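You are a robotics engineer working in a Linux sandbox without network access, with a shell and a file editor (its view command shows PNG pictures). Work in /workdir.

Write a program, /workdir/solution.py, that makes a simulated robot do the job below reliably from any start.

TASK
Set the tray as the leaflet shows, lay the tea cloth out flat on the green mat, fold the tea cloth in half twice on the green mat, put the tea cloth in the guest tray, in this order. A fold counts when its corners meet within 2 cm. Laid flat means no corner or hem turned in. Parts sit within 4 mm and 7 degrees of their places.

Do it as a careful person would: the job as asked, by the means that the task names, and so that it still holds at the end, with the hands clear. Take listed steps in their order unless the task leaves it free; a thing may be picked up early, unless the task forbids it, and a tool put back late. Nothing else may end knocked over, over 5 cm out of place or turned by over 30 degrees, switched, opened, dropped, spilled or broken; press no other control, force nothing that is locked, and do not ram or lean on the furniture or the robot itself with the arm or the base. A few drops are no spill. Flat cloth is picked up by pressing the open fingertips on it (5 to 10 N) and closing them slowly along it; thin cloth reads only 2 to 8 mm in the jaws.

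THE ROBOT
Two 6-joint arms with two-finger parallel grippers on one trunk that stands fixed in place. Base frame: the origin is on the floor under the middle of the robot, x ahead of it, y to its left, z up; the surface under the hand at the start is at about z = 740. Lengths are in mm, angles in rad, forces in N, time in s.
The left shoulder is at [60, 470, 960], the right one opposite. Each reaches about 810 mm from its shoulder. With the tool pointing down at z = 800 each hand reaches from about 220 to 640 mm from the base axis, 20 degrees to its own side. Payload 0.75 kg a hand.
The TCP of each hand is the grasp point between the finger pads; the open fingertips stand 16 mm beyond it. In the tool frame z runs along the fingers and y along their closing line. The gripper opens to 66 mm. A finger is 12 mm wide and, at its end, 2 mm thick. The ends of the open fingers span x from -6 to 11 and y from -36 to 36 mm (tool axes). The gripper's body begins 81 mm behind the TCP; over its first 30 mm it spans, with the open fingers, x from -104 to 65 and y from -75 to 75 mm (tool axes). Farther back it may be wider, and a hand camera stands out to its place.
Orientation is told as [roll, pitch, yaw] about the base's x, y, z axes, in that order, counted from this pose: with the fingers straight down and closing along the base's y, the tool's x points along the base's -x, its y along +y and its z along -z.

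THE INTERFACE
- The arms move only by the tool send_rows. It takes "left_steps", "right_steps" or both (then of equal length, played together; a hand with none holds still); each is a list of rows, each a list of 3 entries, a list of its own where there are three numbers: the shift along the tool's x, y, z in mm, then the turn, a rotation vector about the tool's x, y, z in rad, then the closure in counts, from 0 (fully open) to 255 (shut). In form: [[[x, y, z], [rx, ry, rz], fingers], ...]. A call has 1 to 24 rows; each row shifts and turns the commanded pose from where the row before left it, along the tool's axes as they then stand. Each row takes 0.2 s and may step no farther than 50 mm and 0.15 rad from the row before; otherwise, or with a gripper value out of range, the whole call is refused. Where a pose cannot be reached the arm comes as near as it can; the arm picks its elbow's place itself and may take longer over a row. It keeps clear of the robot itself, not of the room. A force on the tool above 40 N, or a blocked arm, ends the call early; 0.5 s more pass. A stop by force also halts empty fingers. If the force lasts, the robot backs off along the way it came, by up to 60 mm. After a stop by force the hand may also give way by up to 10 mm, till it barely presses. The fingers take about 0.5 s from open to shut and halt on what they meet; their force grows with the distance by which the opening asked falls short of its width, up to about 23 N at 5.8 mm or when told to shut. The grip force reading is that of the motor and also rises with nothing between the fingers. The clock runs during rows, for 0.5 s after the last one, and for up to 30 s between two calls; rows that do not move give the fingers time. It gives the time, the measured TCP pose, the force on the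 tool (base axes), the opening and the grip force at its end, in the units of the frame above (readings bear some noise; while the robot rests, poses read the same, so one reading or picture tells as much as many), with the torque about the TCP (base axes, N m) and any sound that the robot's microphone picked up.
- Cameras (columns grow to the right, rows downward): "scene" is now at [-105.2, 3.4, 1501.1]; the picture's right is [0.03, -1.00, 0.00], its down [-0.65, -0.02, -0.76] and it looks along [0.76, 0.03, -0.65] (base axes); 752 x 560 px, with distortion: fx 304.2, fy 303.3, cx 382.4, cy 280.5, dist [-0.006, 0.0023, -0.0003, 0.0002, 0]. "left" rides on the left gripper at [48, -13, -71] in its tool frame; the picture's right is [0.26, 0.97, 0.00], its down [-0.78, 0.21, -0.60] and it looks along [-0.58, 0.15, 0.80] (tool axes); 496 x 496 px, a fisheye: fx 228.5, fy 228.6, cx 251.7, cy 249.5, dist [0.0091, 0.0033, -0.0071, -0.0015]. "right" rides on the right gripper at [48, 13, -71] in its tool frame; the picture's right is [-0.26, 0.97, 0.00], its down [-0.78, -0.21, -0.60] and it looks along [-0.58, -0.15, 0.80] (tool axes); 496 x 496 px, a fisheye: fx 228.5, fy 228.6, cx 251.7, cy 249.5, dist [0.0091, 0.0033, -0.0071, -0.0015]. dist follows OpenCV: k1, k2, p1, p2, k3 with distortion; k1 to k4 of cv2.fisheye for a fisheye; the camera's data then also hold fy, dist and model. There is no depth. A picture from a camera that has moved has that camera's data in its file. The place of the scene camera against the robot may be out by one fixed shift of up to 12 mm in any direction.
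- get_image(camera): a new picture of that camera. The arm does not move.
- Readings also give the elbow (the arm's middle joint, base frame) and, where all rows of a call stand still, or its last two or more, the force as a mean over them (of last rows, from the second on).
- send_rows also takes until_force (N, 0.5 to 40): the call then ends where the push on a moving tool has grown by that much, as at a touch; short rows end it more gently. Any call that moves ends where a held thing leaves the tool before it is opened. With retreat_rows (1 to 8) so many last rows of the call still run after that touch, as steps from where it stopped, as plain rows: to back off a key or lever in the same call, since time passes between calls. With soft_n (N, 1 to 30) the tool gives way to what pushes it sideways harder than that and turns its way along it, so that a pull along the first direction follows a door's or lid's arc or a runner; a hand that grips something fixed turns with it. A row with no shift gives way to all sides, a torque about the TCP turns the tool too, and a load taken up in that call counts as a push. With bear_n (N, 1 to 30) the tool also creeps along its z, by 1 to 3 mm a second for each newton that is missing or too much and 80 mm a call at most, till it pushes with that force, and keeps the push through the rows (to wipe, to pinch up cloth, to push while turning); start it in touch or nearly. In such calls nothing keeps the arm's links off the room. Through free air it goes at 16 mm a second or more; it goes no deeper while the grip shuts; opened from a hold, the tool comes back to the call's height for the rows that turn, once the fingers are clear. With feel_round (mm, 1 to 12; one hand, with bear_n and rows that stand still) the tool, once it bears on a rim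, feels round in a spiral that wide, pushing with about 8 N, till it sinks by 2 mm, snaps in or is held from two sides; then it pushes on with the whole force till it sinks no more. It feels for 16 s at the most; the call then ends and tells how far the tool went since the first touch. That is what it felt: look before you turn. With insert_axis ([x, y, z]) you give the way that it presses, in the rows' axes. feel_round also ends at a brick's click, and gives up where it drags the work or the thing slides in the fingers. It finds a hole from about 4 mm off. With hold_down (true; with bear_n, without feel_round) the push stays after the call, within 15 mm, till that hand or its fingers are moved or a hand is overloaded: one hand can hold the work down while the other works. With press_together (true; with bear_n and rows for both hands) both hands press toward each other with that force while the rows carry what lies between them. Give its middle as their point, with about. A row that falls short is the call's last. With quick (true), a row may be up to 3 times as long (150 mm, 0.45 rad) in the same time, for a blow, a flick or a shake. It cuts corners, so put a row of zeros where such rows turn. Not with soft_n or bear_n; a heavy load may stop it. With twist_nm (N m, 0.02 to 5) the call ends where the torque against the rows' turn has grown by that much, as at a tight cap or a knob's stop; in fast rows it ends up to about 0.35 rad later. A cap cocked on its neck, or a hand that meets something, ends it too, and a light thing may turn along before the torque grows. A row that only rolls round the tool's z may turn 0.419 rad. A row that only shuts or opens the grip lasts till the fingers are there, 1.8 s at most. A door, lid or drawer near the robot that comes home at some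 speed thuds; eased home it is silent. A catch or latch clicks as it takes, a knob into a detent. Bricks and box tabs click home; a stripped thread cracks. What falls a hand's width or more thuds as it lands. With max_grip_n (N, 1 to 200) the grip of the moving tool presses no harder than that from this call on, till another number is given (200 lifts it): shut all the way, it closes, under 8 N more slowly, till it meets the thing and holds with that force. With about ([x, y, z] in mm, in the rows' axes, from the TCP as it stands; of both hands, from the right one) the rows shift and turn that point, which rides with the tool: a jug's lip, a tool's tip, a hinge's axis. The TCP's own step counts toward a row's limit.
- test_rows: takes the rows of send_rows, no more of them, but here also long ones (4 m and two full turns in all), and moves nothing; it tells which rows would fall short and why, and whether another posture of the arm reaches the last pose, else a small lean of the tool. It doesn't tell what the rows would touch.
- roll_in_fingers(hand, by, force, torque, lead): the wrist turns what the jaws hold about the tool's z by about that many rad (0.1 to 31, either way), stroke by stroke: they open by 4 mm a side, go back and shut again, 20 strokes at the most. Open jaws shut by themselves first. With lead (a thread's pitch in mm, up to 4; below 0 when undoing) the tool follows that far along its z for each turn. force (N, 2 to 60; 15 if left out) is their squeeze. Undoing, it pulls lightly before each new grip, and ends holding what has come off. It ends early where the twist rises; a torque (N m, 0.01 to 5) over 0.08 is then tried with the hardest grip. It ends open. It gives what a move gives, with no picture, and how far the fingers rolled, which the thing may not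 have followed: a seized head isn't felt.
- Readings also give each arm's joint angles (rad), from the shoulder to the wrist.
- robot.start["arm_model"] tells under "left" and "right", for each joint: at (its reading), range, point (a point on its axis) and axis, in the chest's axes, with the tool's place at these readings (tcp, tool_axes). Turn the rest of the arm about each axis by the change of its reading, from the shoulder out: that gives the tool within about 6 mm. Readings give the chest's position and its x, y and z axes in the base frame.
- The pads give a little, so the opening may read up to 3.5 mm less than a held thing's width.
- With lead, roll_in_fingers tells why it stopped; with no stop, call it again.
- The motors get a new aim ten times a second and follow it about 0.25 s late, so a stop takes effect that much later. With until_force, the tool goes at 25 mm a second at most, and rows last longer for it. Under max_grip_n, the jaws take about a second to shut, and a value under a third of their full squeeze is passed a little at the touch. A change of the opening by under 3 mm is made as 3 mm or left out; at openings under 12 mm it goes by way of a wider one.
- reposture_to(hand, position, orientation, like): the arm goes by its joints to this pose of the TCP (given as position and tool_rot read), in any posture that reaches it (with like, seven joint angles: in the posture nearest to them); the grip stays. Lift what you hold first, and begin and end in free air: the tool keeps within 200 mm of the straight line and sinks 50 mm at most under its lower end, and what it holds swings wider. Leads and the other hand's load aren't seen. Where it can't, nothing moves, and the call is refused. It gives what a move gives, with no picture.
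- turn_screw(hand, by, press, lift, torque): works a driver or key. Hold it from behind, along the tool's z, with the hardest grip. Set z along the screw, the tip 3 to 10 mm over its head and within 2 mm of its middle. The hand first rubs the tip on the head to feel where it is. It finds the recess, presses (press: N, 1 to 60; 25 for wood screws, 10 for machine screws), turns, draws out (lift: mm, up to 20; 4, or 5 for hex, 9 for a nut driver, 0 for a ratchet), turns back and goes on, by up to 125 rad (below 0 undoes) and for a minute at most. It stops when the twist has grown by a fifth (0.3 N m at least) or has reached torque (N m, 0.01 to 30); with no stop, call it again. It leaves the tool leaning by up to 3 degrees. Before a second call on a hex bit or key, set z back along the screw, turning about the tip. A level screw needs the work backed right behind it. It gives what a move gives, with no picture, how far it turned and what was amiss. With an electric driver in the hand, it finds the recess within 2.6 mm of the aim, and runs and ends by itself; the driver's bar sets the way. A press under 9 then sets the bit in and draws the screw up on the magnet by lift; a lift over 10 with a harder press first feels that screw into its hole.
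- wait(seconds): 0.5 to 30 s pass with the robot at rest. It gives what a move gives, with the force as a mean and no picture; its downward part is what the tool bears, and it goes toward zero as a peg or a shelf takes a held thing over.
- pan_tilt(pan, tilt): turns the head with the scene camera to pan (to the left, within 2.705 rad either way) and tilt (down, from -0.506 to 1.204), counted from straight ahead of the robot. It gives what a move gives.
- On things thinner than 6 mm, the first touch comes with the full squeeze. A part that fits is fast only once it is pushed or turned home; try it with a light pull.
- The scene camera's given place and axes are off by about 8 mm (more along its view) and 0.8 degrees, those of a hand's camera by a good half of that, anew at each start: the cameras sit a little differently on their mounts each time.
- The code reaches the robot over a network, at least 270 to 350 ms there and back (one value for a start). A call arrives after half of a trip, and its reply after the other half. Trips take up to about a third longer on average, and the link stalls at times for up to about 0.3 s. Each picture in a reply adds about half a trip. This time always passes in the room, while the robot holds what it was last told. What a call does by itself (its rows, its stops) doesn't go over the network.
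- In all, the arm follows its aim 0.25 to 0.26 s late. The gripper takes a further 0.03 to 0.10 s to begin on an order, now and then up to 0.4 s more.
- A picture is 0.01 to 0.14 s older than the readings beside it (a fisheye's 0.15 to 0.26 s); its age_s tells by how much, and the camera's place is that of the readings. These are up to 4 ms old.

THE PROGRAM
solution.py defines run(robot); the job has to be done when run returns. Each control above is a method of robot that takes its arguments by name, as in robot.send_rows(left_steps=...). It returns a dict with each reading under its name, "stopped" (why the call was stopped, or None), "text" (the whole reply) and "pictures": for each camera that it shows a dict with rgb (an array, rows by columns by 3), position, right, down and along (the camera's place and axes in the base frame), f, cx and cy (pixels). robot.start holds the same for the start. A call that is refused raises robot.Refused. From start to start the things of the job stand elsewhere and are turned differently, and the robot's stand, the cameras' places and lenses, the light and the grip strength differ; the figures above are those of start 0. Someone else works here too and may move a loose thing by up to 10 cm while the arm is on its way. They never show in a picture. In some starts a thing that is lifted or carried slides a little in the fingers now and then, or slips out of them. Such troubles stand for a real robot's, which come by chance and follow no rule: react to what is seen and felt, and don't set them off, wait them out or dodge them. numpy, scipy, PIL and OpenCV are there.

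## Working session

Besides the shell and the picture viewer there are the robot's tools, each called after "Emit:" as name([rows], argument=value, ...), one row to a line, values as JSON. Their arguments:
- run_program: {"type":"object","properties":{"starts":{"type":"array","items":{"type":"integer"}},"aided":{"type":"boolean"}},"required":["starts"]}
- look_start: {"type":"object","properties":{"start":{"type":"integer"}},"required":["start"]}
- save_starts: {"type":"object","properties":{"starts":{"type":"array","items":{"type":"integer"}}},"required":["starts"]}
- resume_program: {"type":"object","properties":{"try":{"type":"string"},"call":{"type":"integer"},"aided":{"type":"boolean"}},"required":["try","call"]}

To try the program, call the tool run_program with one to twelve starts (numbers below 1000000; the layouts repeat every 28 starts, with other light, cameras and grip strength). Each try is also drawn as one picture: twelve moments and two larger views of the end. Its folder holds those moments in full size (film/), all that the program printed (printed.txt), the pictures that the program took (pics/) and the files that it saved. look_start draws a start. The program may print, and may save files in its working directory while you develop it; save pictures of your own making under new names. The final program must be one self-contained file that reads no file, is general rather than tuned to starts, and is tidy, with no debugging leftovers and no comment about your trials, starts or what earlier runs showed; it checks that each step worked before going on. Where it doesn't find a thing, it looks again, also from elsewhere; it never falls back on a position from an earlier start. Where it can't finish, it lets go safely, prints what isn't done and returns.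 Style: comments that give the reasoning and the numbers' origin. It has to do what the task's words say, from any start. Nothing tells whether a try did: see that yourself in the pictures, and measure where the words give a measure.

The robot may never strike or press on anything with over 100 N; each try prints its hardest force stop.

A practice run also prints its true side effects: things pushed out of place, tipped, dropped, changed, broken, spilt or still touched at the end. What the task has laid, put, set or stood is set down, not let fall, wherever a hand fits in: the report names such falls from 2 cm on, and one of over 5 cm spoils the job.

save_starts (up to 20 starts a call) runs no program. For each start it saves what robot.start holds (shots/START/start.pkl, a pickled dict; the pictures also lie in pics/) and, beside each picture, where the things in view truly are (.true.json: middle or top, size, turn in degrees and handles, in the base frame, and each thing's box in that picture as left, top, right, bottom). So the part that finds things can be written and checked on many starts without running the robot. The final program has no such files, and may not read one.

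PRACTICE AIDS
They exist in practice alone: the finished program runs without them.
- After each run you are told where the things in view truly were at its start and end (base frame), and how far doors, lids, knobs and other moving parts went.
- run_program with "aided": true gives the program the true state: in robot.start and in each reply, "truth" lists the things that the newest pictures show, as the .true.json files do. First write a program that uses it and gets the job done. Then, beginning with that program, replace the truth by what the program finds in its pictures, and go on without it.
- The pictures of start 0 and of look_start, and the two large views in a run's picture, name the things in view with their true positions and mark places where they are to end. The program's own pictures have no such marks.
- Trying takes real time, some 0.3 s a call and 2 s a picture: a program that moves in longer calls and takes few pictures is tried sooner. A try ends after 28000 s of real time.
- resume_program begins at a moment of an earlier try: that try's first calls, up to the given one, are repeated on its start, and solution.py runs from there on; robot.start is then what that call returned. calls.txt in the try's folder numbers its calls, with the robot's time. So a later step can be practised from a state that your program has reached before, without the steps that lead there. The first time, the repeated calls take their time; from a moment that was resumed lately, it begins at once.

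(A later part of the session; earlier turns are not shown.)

```bash
cd /workdir && ls && wc -l src/*.py
```

```text
brief.py
carve.py
chain.py
colstat.py
crop.py
cs.py
dev.py
devhead.py
edges.py
errmodel.py
exp
fin.py
fingerfit.py
fric.py
fric2.py
full.py
go.sh
kin.py
lev.py
lg.py
lib0.py
lsall.py
mk.py
pics
pl.py
posefit.py
pv.py
runs
shots
show.py
sm.py
solution.py
src
start0
sub.py
surv.py
sv.py
t1.py
t10.py
t11.py
t12.py
t13.py
t14.py
t15.py
t16.py
t17.py
t18.py
t19.py
t2.py
t3.py
t4.py
t5.py
t6.py
t7.py
t8.py
t9.py
t_acc.py
t_cal.py
tools.py
tr.py
v
zoom.py
   154 src/10_geometry.py
   162 src/20_pictures.py
   194 src/30_calibration.py
   313 src/40_arms.py
    98 src/50_room.py
   126 src/60_seeing_parts.py
   320 src/65_setting.py
   147 src/70_seeing_cloth.py
   244 src/80_cloth.py
   243 src/82_spreading.py
   290 src/84_folding.py
    78 src/86_cloth.py
  2369 total
```

```bash
cd /workdir && cat src/80_cloth.py src/82_spreading.py
```

```text
# ------------------------------------------------------ handling the cloth

PINCH_FORCE = 7.0       # N on the open fingertips; the task says 5 to 10
CORNER_GRIP = 42.0      # openings to pinch from: narrow at a corner, to gather little,
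WIDE_GRIP = 58.0        # and wide where it is crumpled, so that all layers buckle
CORNER_TILT = 0.3       # keeps the grippers' bodies apart at the two ends of a hem
# How a hanging strip comes down taut while its foot stays put, from a catenary that
# friction just holds: the hand's way ahead and its height, as shares of the length.
LAYING = np.array([[0, 1.05], [0.17, 0.93], [0.35, 0.82], [0.52, 0.69], [0.68, 0.54], [0.8, 0.41],
                   [0.88, 0.29], [0.94, 0.18], [0.98, 0.08], [1, 0]])


def rising(start, end):
    """Stations from one to another, up first and across later."""
    shares = np.arange(1, 7)[:, None] / 6
    return start + shares ** np.array([1.5, 1.5, 0.8, 1.5, 1.5])[:len(start)] * (end - start)


def laying(start, end, length):
    """Stations that lay down what hangs by that length. What the way has beyond the length
    is used up early: brushing over the mat turns the hem backward, so that it can't tuck in."""
    way = norm((end - start)[:2])
    brushed = np.minimum(np.linspace(0, 2.2, len(LAYING)), 1) * max(way - length, 0)
    ahead = LAYING[:, 0] * length + brushed
    stations = start + (ahead / ahead[-1])[:, None] * (end - start)
    stations[:, 2] = end[2] + LAYING[:, 1] * length
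    return stations


def upper(axes):
    """The way from a leaning hand's middle to its upper finger; nil if both are level."""
    return axes[:, 1] * np.clip(axes[2, 1] / 0.4, -1, 1)


class Pair:
    """Both hands as they hold one line of the cloth. A station is that line's middle (x, y, z),
    its bearing from the right hand to the left, and its length."""

    def __init__(self, arms, room, poses, upright=False):
        self.arms, self.room = arms, room
        left, right = (poses[hand][0] for hand in HANDS)
        self.start = np.r_[(left + right) / 2, bearing(left - right), norm((left - right)[:2])]
        self.axes = {hand: tool_axes(yaw_of(axes), CORNER_TILT) if upright else axes
                     for hand, (_, axes) in poses.items()}

    def station(self, xy, z, turned=0.0):
        return np.r_[xy, z, self.start[3] + turned, self.start[4]]

    def paths(self, stations, leans=0.0):
        """The hands' poses at the stations, leaning back by so much; None if they can't reach or would meet."""
        paths = {hand: [] for hand in HANDS}
        for (x, y, z, angle, span), lean in zip(stations, np.broadcast_to(leans, len(stations))):
            swing = turn(-lean * at(heading(angle), 0.0)) @ about_z(angle - self.start[3])
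            poses = [self.arms.swung(hand, at([x, y] + SIDE[hand] * span / 2 * heading(angle), z),
                                     swing @ self.axes[hand]) for hand in HANDS]
            if not all(poses) or hands_apart(poses) < 6 or min(self.room.clearance(pose, 0.0) for pose in poses) < 3:
                return None
            for hand, pose in zip(HANDS, poses):
                paths[hand].append(pose)
        return paths

    def go(self, stations, speed, leans=0.0, **options):
        paths = self.paths(stations, leans)
        if paths is None:
            raise Trouble("the hands can't reach where the cloth has to go")
        self.arms.move(paths, speed, **options)


class ClothHands:
    """Looking at the cloth, pinching it, stroking it and letting it go."""

    def __init__(self, arms, room):
        self.arms, self.room = arms, room
        self.mat, self.tray = arms.calibration.value["mat"], arms.calibration.value["tray"]

    def survey(self):
        """The cloth's outline from the scene camera, with the hands out of the way."""
        self.arms.park()
        scene = self.arms.look("scene")
        self.room.find_leaflet(scene, self.mat)
        self.room.find_basket(scene, self.tray)
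        shape = Shape.seen(scene, self.mat[:2], (560, 1300))
        if shape is None:
            raise Trouble("the tea cloth is not to be seen")
        return shape

    def free_width(self):
        """The stretch of y over which the mat is free of the basket."""
        ys = self.mat[1] + np.arange(-200.0, 201.0, 2.0)
        xs = self.mat[0] + np.arange(-170.0, 171.0, 20.0)
        free = self.room.beside("basket", np.stack(np.meshgrid(xs, ys), -1)).min(1) > 0
        return ys[0], ys[np.argmin(np.r_[free, False]) - 1]

    def margin(self, points):
        """How far points lie inside the mat and off the basket."""
        return min((MAT_SIZE / 2 - abs(local(self.mat, points))).min(), self.room.beside("basket", points).min())

    def fits(self, hand, pose, opening):
        return pose is not None and self.arms.reaches(hand, pose) and self.room.clearance(pose, opening) > 2

    def come_over(self, poses, opening):
        """To low poses; from afar by way of a height that clears all on the table."""
        paths = {}
        for hand, (point, axes) in poses.items():
            above = None
            if norm((self.arms.pose(hand)[0] - point)[:2]) > 100:
                above = self.arms.swung(hand, at(point + [0, 50 * SIDE[hand], 0], max(point[2], 880.0)), axes)
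            paths[hand] = [above or (point, axes), (point, axes)]
        self.arms.move(paths, opening=opening)

    def close_up(self, poses, height, size):
        """Hover over the poses and outline the cloth there with each hand's own camera."""
        self.come_over({hand: self.arms.swung(hand, point + height * UP, axes) or (point + 45 * UP, axes)
                        for hand, (point, axes) in poses.items()}, FULL_OPEN)
        self.arms.grip(poses, [FULL_OPEN])
        return {hand: Shape.seen(self.arms.look(hand), point, size, point[2], size / 400, 1000)
                for hand, (point, _) in poses.items()}

    def touching(self, hand, xy, yaw, opening, liked=0.0):
        """Both fingertips on the cloth round xy, closing across yaw, and tilted as near to `liked` as
        reach and room allow. The tilt is about the closing line, so that both fingers press alike."""
        floor = TRAY_FLOOR if self.room.beside("tray", xy) < 0 else TABLE
        for tilt in sorted(np.arange(-0.32, 0.86, 0.04), key=lambda tilt: abs(tilt - liked)):
            axes = tool_axes(yaw, tilt)
            # Tilted, a fingertip stands on its corner, 5 mm from its middle.
            point = at(xy, floor) - axes @ np.array([5.0, 0, 0.9]) * np.clip(tilt / 0.15, -1, 1)
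            if self.arms.reaches(hand, (point, axes)) and self.arms.joints(hand, (point + 45 * UP, axes)) is not None \
                    and self.room.clearance((point, axes), opening, ["tray"] * (floor > TABLE)) > 4:
                return point, axes
        return None

    def corner_pose(self, hand, shape, corner, yaw, opening=CORNER_GRIP):
        """The pinch nearest to a corner that has both fingertips well on the cloth, or None."""
        across = left_of(heading(yaw)) * (opening / 2 + 1)
        for inset in np.arange(22.0, 80.0, 2.0):
            spots = corner.tip + inset * corner.inward + np.arange(-10, 11, 2)[:, None] * left_of(corner.inward)
            margins = np.minimum(shape.depth(spots + across), shape.depth(spots - across))
            if margins.max() > 5.5:
                return self.touching(hand, spots[margins.argmax()], yaw, opening, CORNER_TILT)
        return None

    def corner_poses(self, hand, shape, corner):
        """The best few pinches. Closing across the corner leaves the least crease; other ways
        serve where reach or room forbid that."""
        poses = []
        for twist in (0.0, 0.4, -0.4, 0.8, -0.8, np.pi / 2):
            for flip in (0.0, np.pi):
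                pose = len(poses) < 5 and self.corner_pose(hand, shape, corner, bearing(corner.inward) + twist + flip)
                poses += [pose] if pose else []
        return poses

    def bear_down(self, poses, force):
        """From just above, press the fingertips on the cloth. Returns each aim's height over its pose."""
        self.arms.move({hand: (point - 2 * UP, axes) for hand, (point, axes) in poses.items()}, SLOW, free=False)
        return {hand: raised - 2 for hand, raised in self.arms.press(poses, force).items()}

    def pinch(self, poses, opening, lift=20.0):
        """Press the open fingertips on the cloth, close slowly and lift a little. Returns the
        hands that got nothing."""
        arms = self.arms
        self.come_over({hand: (point + 30 * UP, axes) for hand, (point, axes) in poses.items()}, opening)
        self.bear_down(poses, PINCH_FORCE)
        # Under 12 mm the jaws go by way of a wider opening, so the last step is one jump.
        arms.glide(poses, np.linspace(opening, 14, 9)[1:])
        arms.grip(poses, [0, 0])
        arms.move({hand: (point + lift * UP, axes) for hand, (point, axes) in poses.items()}, SLOW)
        return [hand for hand in poses if not self.holds(hand)]

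    def holds(self, hand):
        return self.arms.closure[hand] == 255 and self.arms.opening[hand] > 0.6

    def pinch_corners(self, corners, poses):
        """Pinch {hand: corner} at about these poses, each placed anew by a close look.
        Returns how far from the tips the hands hold."""
        insets = {}
        for opening in (CORNER_GRIP, WIDE_GRIP):
            for hand, near in self.close_up(poses, 70.0, 180.0).items():
                # A corner that stands up shows elsewhere from here than from the scene camera.
                on_cloth = near is not None and near.depth(poses[hand][0][:2]) > 0
                found = near and (near.nearest(corners[hand].tip, 25 if on_cloth else 45) or corners[hand])
                pose = found and self.corner_pose(hand, near, found, yaw_of(poses[hand][1]), opening)
                if not pose and not on_cloth:
                    raise Trouble("a corner of the tea cloth is not where it was")
                pose = pose or poses[hand]
                poses, insets[hand] = {**poses, hand: pose}, norm(pose[0][:2] - found.tip)
            poses = {hand: poses[hand] for hand in self.pinch(poses, opening)}
            if not poses:
                return insets
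        raise Trouble("a corner of the tea cloth could not be pinched")

    def unpinch(self, hands, opening):
        """The pinch backwards: pressing while the fingers open irons its crease out."""
        poses = {}
        for hand in hands:
            point, axes = self.arms.pose(hand)
            poses[hand] = self.touching(hand, point[:2], yaw_of(axes), opening, CORNER_TILT)
        pressing = {hand: pose for hand, pose in poses.items() if pose}
        if pressing and hands_apart([pressing.get(hand) or self.arms.pose(hand) for hand in HANDS]) > 2:
            self.bear_down(pressing, PINCH_FORCE - 1)
        self.arms.glide(hands, np.r_[np.linspace(14, opening, 6), opening, opening])
        self.back_off(hands)

    def let_go(self, hands):
        self.arms.grip(hands, [32.0])
        self.back_off(hands)

    def slip_off(self, hands):
        """Leaning hands let go: the lower finger stays while the jaws open, then slides out from under."""
        poses = {hand: self.arms.pose(hand) for hand in hands}
        poses = {hand: (point + 7 * upper(axes), axes) for hand, (point, axes) in poses.items()}
        self.arms.move(poses, 4, opening=14.0)
        self.arms.grip(hands, [14.0])
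        # They right themselves as they back away, or the wrists would meet the trunk.
        paths = {hand: [self.arms.swung(hand, point + rise * UP - back * unit(at(axes[:, 2], 0.0)),
                                        turn(righted * unit(np.cross(UP, axes[:, 2]))) @ axes)
                        for back, rise, righted in ((20, 16, 0.12), (33, 48, 0.25), (36, 95, 0.3))]
                 for hand, (point, axes) in poses.items()}
        self.arms.move({hand: [pose for pose in path if pose] for hand, path in paths.items() if any(path)}, SLOW)

    def back_off(self, hands):
        self.arms.shift(hands, lambda axes: (12 * UP, 20 * UP - 50 * axes[:, 2]), 14)

    def stroking(self, hand, points):
        """The poses of a stroke with shut fingers through these points, or None."""
        yaw = bearing(np.mean(points, 0) - SHOULDER[hand][:2])
        farthest = max(points, key=lambda xy: norm(xy - SHOULDER[hand][:2]))
        for yaw in (yaw, yaw + 0.6, yaw - 0.6):
            pose = self.touching(hand, farthest, yaw, 0.0)
            if pose:
                path = [(pose[0] + at(xy - farthest, 0.0), pose[1]) for xy in points]
                if all(self.fits(hand, pose, 0.0) for pose in path):
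                    return path
        return None

    def stroke(self, paths):
        """Press shut fingertips on the cloth and slide them: the cloth clings to them more than to the mat."""
        starts = {hand: path[0] for hand, path in paths.items()}
        self.come_over({hand: (point + 35 * UP, axes) for hand, (point, axes) in starts.items()}, 0.0)
        heights = self.bear_down(starts, PINCH_FORCE)
        self.arms.move({hand: [(point + (heights[hand] - 1) * UP, axes) for point, axes in path]
                        for hand, path in paths.items()}, SLOW, free=False)
        self.back_off(paths)


class Spreading(ClothHands):
    """Gets the cloth out of its basket and flat on the mat. Each round looks at how it lies
    and does the one thing that helps most."""

    def spread(self):
        """Returns the flat cloth's outline."""
        tried, strokes, lack = [], 0, np.inf
        for _ in range(36):
            shape = self.survey()
            corners = shape.square()
            try:
                if corners:
                    before, lack = lack, self.lack_of(shape, corners)
                    if lack < 1:
                        return shape
                    # Strokes take out ripples. If they no longer help, a hem is tucked in.
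                    strokes += 1 if lack < 0.8 * before else 2
                    if strokes < 9 and self.smooth(shape, corners, tried):
                        continue
                strokes, lack = 0, np.inf
                on_basket = (self.room.beside("basket", shape.outline) < 8).mean()
                pair = None if on_basket > 0.3 else self.best_pair(shape, tried, hems_only=on_basket > 0.03)
                if pair:
                    self.hang_and_lay(*pair)
                elif on_basket > 0.85:
                    self.out_of_basket(shape, tried)
                else:
                    self.draw_out(shape, tried, on_basket > 0.03)
            except Trouble as trouble:
                self.recover(trouble)
        raise Trouble("the tea cloth would not lie flat")

    def recover(self, trouble):
        """After a slip or a stop: set down what is still held, and free the hands."""
        print("trying again:", trouble)
        poses = {hand: self.arms.pose(hand) for hand in HANDS if self.holds(hand)}
        if len(poses) == 2 or any(point[2] > TABLE + 60 for point, _ in poses.values()):
            with suppress(Trouble):
                self.set_down(poses)
        with suppress(Trouble):
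            self.let_go(HANDS)

    def set_down(self, poses):
        """Lower what the hands hold as far as there is room, drawing it toward the mat's middle."""
        middle = np.mean([point for point, _ in poses.values()], 0)
        aside = np.array([self.mat[0] - 60, np.mean(self.free_width())]) - middle[:2]
        for height in np.arange(TABLE + 14, middle[2], 15.0):
            for share in (1.0, 0.5, 0.0):
                low = {hand: self.arms.swung(hand, at(point[:2] + share * aside, height),
                                             tool_axes(yaw_of(axes), CORNER_TILT), most=0.8)
                       for hand, (point, axes) in poses.items()}
                if all(self.fits(hand, pose, 32.0) for hand, pose in low.items()):
                    with suppress(Crowded):
                        return self.arms.move(low, 14)

    @staticmethod
    def repeats(tried, points):
        """How often these spots have been tried already."""
        return sum(np.shape(old) == np.shape(points) and norm(old - points).max() < 20 for old in tried)

    # ---- onto the mat

    def out_of_basket(self, shape, tried):
        """Draw the cloth onto the mat by the smoother of its two corners on that side."""
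        hand = "left"
        over = self.arms.reaching(hand, at(shape.place[:2], BASKET_FLOOR + 5))
        shape = over and self.close_up({hand: over}, 190.0, 340.0)[hand]
        if shape is None:
            raise Trouble("the tea cloth was not found in its basket")
        options = []
        box = rectangle(shape.place, shape.size)
        for corner, before, after in zip(box, np.roll(box, 1, 0), np.roll(box, -1, 0)):
            inward = unit(unit(before - corner) + unit(after - corner))
            spot = corner + 57 * inward
            # Blue hardly tells the stripes from the ground, so its changes are the shadows of folds.
            patch = corner + 45 * inward + np.mgrid[-12:13:2, -12:13:2].reshape(2, -1).T
            rough = np.log(shape.view.colours(at(patch, shape.z))[:, 2] + 5).std()
            # Facing outward, the hand can tilt toward the mat later.
            pose = at(spot, BASKET_FLOOR), tool_axes(bearing(-inward))
            if self.arms.reaches(hand, pose):
                options.append((rough + (inward[1] < 0) + 2 * self.repeats(tried, spot), pose, inward))
        if not options:
            raise Trouble("the basket is out of reach")
        _, pose, inward = min(options, key=lambda option: option[0])
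        tried.append(pose[0][:2])
        if self.pinch({hand: pose}, WIDE_GRIP - 4, lift=45.0):
            raise Trouble("the tea cloth could not be pinched in its basket")
        self.drag(hand, self.mat[:2] + [-20, -20], inward)

    def drag(self, hand, goal, inward):
        """Draw a held corner to goal, or as far as the hand reaches, with the cloth trailing."""
        point, axes = self.arms.pose(hand)
        way = goal - point[:2]
        axes = tool_axes(yaw_of(axes) + np.clip(wrap(bearing(-way) - bearing(inward)), -1.2, 1.2))
        for share in np.arange(1, 0.1, -0.05):
            end = point[:2] + share * way
            path = [self.arms.swung(hand, at(xy, z), axes)
                    for xy, z in ((end - 0.3 * share * way, max(point[2], TABLE + 15)), (end, TABLE + 12))]
            if all(path) and self.touching(hand, end, yaw_of(axes), 50.0):
                self.arms.move({hand: path}, 12)
                return self.unpinch([hand], 50.0)
        raise Trouble("there is no room to draw the tea cloth out")

    def draw_out(self, shape, tried, from_basket):
        """Draw the cloth by one corner: away from the basket, or else toward the mat's far or near side."""
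        options = []
        for corner in shape.corners:
            if from_basket:
                goal = self.mat[:2] + [40, -165]
            else:
                goal = np.array([self.mat[0] + 150 * np.sign(self.mat[0] - shape.place[0]), np.mean(self.free_width())])
            for hand in HANDS:
                for pose in self.corner_poses(hand, shape, corner)[:1]:
                    behind = (shape.place[:2] - corner.tip) @ unit(goal - shape.place[:2])
                    cost = behind + 40 * corner.angle + 0.3 * norm(goal - SHOULDER[hand][:2])
                    options.append((cost + 100 * self.repeats(tried, corner.tip), hand, corner, pose, goal))
        if not options:
            raise Trouble("no corner of the tea cloth is within reach")
        _, hand, corner, pose, goal = min(options, key=lambda option: option[0])
        tried.append(corner.tip)
        self.pinch_corners({hand: corner}, {hand: pose})
        self.drag(hand, goal, corner.inward)

    # ---- opening it by its own weight

    def best_pair(self, shape, tried, hems_only):
        """The two corners most likely to be the ends of one hem, by hand; the pinches there;
        whether the cloth then trails away from the robot; and whether a hem was seen."""
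        options = []
        for first in shape.corners:
            for second in shape.corners:
                line = first.tip - second.tip
                # Going counter-clockwise from first to second, the bulk of the cloth lies to the left.
                if norm(line) < 140 or (shape.outline.mean(0) - first.tip) @ left_of(line) > 0:
                    continue
                hem = shape.hem(first, second)
                merit = sum(abs(c.striped) + (0.85 < c.angle < 1.7) - (c.angle > 2) for c in (first, second))
                # Corners farther apart than a hem is long are the ends of a diagonal.
                merit += 1.5 * hem + (norm(line) / CLOTH if norm(line) < CLOTH + 12 else -3)
                merit -= 1.5 * self.repeats(tried, np.array([first.tip, second.tip]))
                for away in (True, False):
                    across = unit(line)[1] * (1 if away else -1)
                    if across > -0.3 and (hem or not hems_only):
                        options.append((merit + 0.8 * away + 0.3 * across, first, second, away, hem))
        for _, first, second, away, hem in sorted(options, key=lambda option: -option[0])[:12]:
            corners = dict(zip(HANDS, (first, second) if away else (second, first)))
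            lefts, rights = (self.corner_poses(hand, shape, corners[hand]) for hand in HANDS)
            for i, j in sorted(np.ndindex(len(lefts), len(rights)), key=sum):
                poses = {"left": lefts[i], "right": rights[j]}
                if hands_apart([lefts[i], rights[j]]) > 15 \
                        and self.hanging_route(Pair(self.arms, self.room, poses, upright=True), away, hem):
                    tried.append(np.array([first.tip, second.tip]))
                    return corners, poses, away, hem
        return None

    def hanging_route(self, pair, away, hem):
        """The stations up into the air and those down onto the mat, or None if out of reach.
        The cloth is laid the way round that it was picked up; otherwise the held hem tucks in."""
        low, high = self.free_width()
        y = np.clip(0.0, *sorted([min(low + 185, (low + high) / 2), max(high - 185, (low + high) / 2)]))
        turned = wrap(np.pi / 2 - pair.start[3])
        # The pinches sit 27 mm from the hem and gather 40 mm more; an unknown hold may hang longer.
        length = CLOTH - 67 if hem else CLOTH - 30
        way = 1 if away else -1
        end = pair.station([self.mat[0] - 130 * way, y], TABLE + 12, turned)
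        for ahead in np.arange(190.0, 90.0, -15.0):
            start = pair.station([self.mat[0] + ahead * way, y], TABLE + length + 60, turned)
            up = rising(pair.start, np.r_[(start[:2] + end[:2]) / 2, start[2:]])
            down = np.r_[[start], laying(start, end, length)]
            clear = self.room.beside("leaflet", start[:2] + np.array([[0, -150], [0, 150]])).min() > 15
            if clear and pair.paths(np.r_[up, down]):
                return up, down
        return None

    def hang_and_lay(self, corners, poses, away, hem):
        """Lift the cloth by two corners, so that it falls open, and lay it down again."""
        insets = self.pinch_corners(corners, poses)
        pair = Pair(self.arms, self.room, {hand: self.arms.pose(hand) for hand in HANDS}, upright=True)
        route = self.hanging_route(pair, away, hem)
        if route is None:
            raise Trouble("the tea cloth can't be lifted from where it is held")
        up, down = route
        pair.go(up, STEADY)
        # Each pinch has gathered the hem as far as its inner fingertip.
        taut = CLOTH - (sum(insets.values()) + CORNER_GRIP) / np.sqrt(2) if hem else 340.0
        if taut > pair.start[4] + 5:
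            pair.go([np.r_[up[-1, :4], taut]], 5, until_force=7.0)
            down[:, 4] = norm(self.arms.pose("left")[0] - self.arms.pose("right")[0])
        pair.go(down[:2], 14)
        self.arms.grip(HANDS, [0] * 4)      # the swinging dies away
        pair.go(down[2:], 12)
        self.unpinch(HANDS, 50.0)

    # ---- smoothing

    def goal_of(self, tips):
        """The place nearest to the present one at which the whole square is on the mat."""
        place = square_place(tips)
        low, high = self.free_width()
        most = np.clip((high - low - CLOTH - 16) / CLOTH, 0.0, 0.12)
        yaw = self.mat[2] + np.clip(place[2] - self.mat[2], -most, most)
        half = CLOTH / 2 * (1 + abs(yaw - self.mat[2])) + 14
        room = max(MAT_SIZE[0] / 2 - half, 0), max((high - low) / 2 - half, 0)
        middle = np.array([self.mat[0], (low + high) / 2])
        return np.r_[middle + np.clip(place[:2] - middle, np.negative(room), room), yaw]

    def lack_of(self, shape, corners):
        """Below 1 if the cloth lies flat on the mat. Flat, the outline measures 97 % of the
        square, and its tips come within 8 mm of the square's; a turned-in hem takes 7 % or more."""
        tips = np.array([corner.tip for corner in corners])
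        askew = norm(tips - rectangle(square_place(tips), (CLOTH, CLOTH))).max()
        astray = norm(rectangle(square_place(tips), (CLOTH, CLOTH)) - rectangle(self.goal_of(tips), (CLOTH, CLOTH))).max()
        return max(askew / 9, astray / 11, (0.97 - shape.area / CLOTH ** 2) / 0.025)

    def smooth(self, shape, corners, tried):
        """Stroke two corners outward to where they belong. Returns whether that could be done."""
        tips = np.array([corner.tip for corner in corners])
        goal = self.goal_of(tips)
        shift = goal[:2] - tips.mean(0)
        outward = unit(rectangle(goal, (1, 1)) - goal[:2])
        ways = rectangle(goal, (CLOTH, CLOTH)) - tips
        # Cloth can be pulled but not pushed, and the soft joints give 4 mm.
        ways += outward * (4 + np.maximum(-(ways * outward).sum(1, keepdims=True), 0))
        starts = np.array([shape.inside(tip, -way, 20.0) for tip, way in zip(tips, outward)])
        options = []
        for left, right in ((3, 1), (2, 0), (3, 0), (2, 1)):
            diagonal = abs(left - right) == 2
            merit = norm(ways[[left, right]]).sum() * (1 if diagonal else 0.7)
            options.append((merit, {"left": (starts[left], ways[left]), "right": (starts[right], ways[right])}))
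        if norm(shift) > 20:
            # It has to move as a whole: by the middle of the hem that goes ahead.
            middles = (tips + np.roll(tips, -1, 0)) / 2
            middle = middles[np.argmax(middles @ shift)]
            start = shape.inside(middle, unit(tips.mean(0) - middle), 20.0)
            options += [(3 * norm(shift) + SIDE[hand] * start[1] / 100, {hand: (start, 1.1 * shift)}) for hand in HANDS]
        for _, strokes in sorted(options, key=lambda option: -option[0]):
            paths = {hand: self.stroking(hand, [start, start + way]) for hand, (start, way) in strokes.items()}
            if all(paths.values()):
                self.stroke(paths)
                return True
        return False
```

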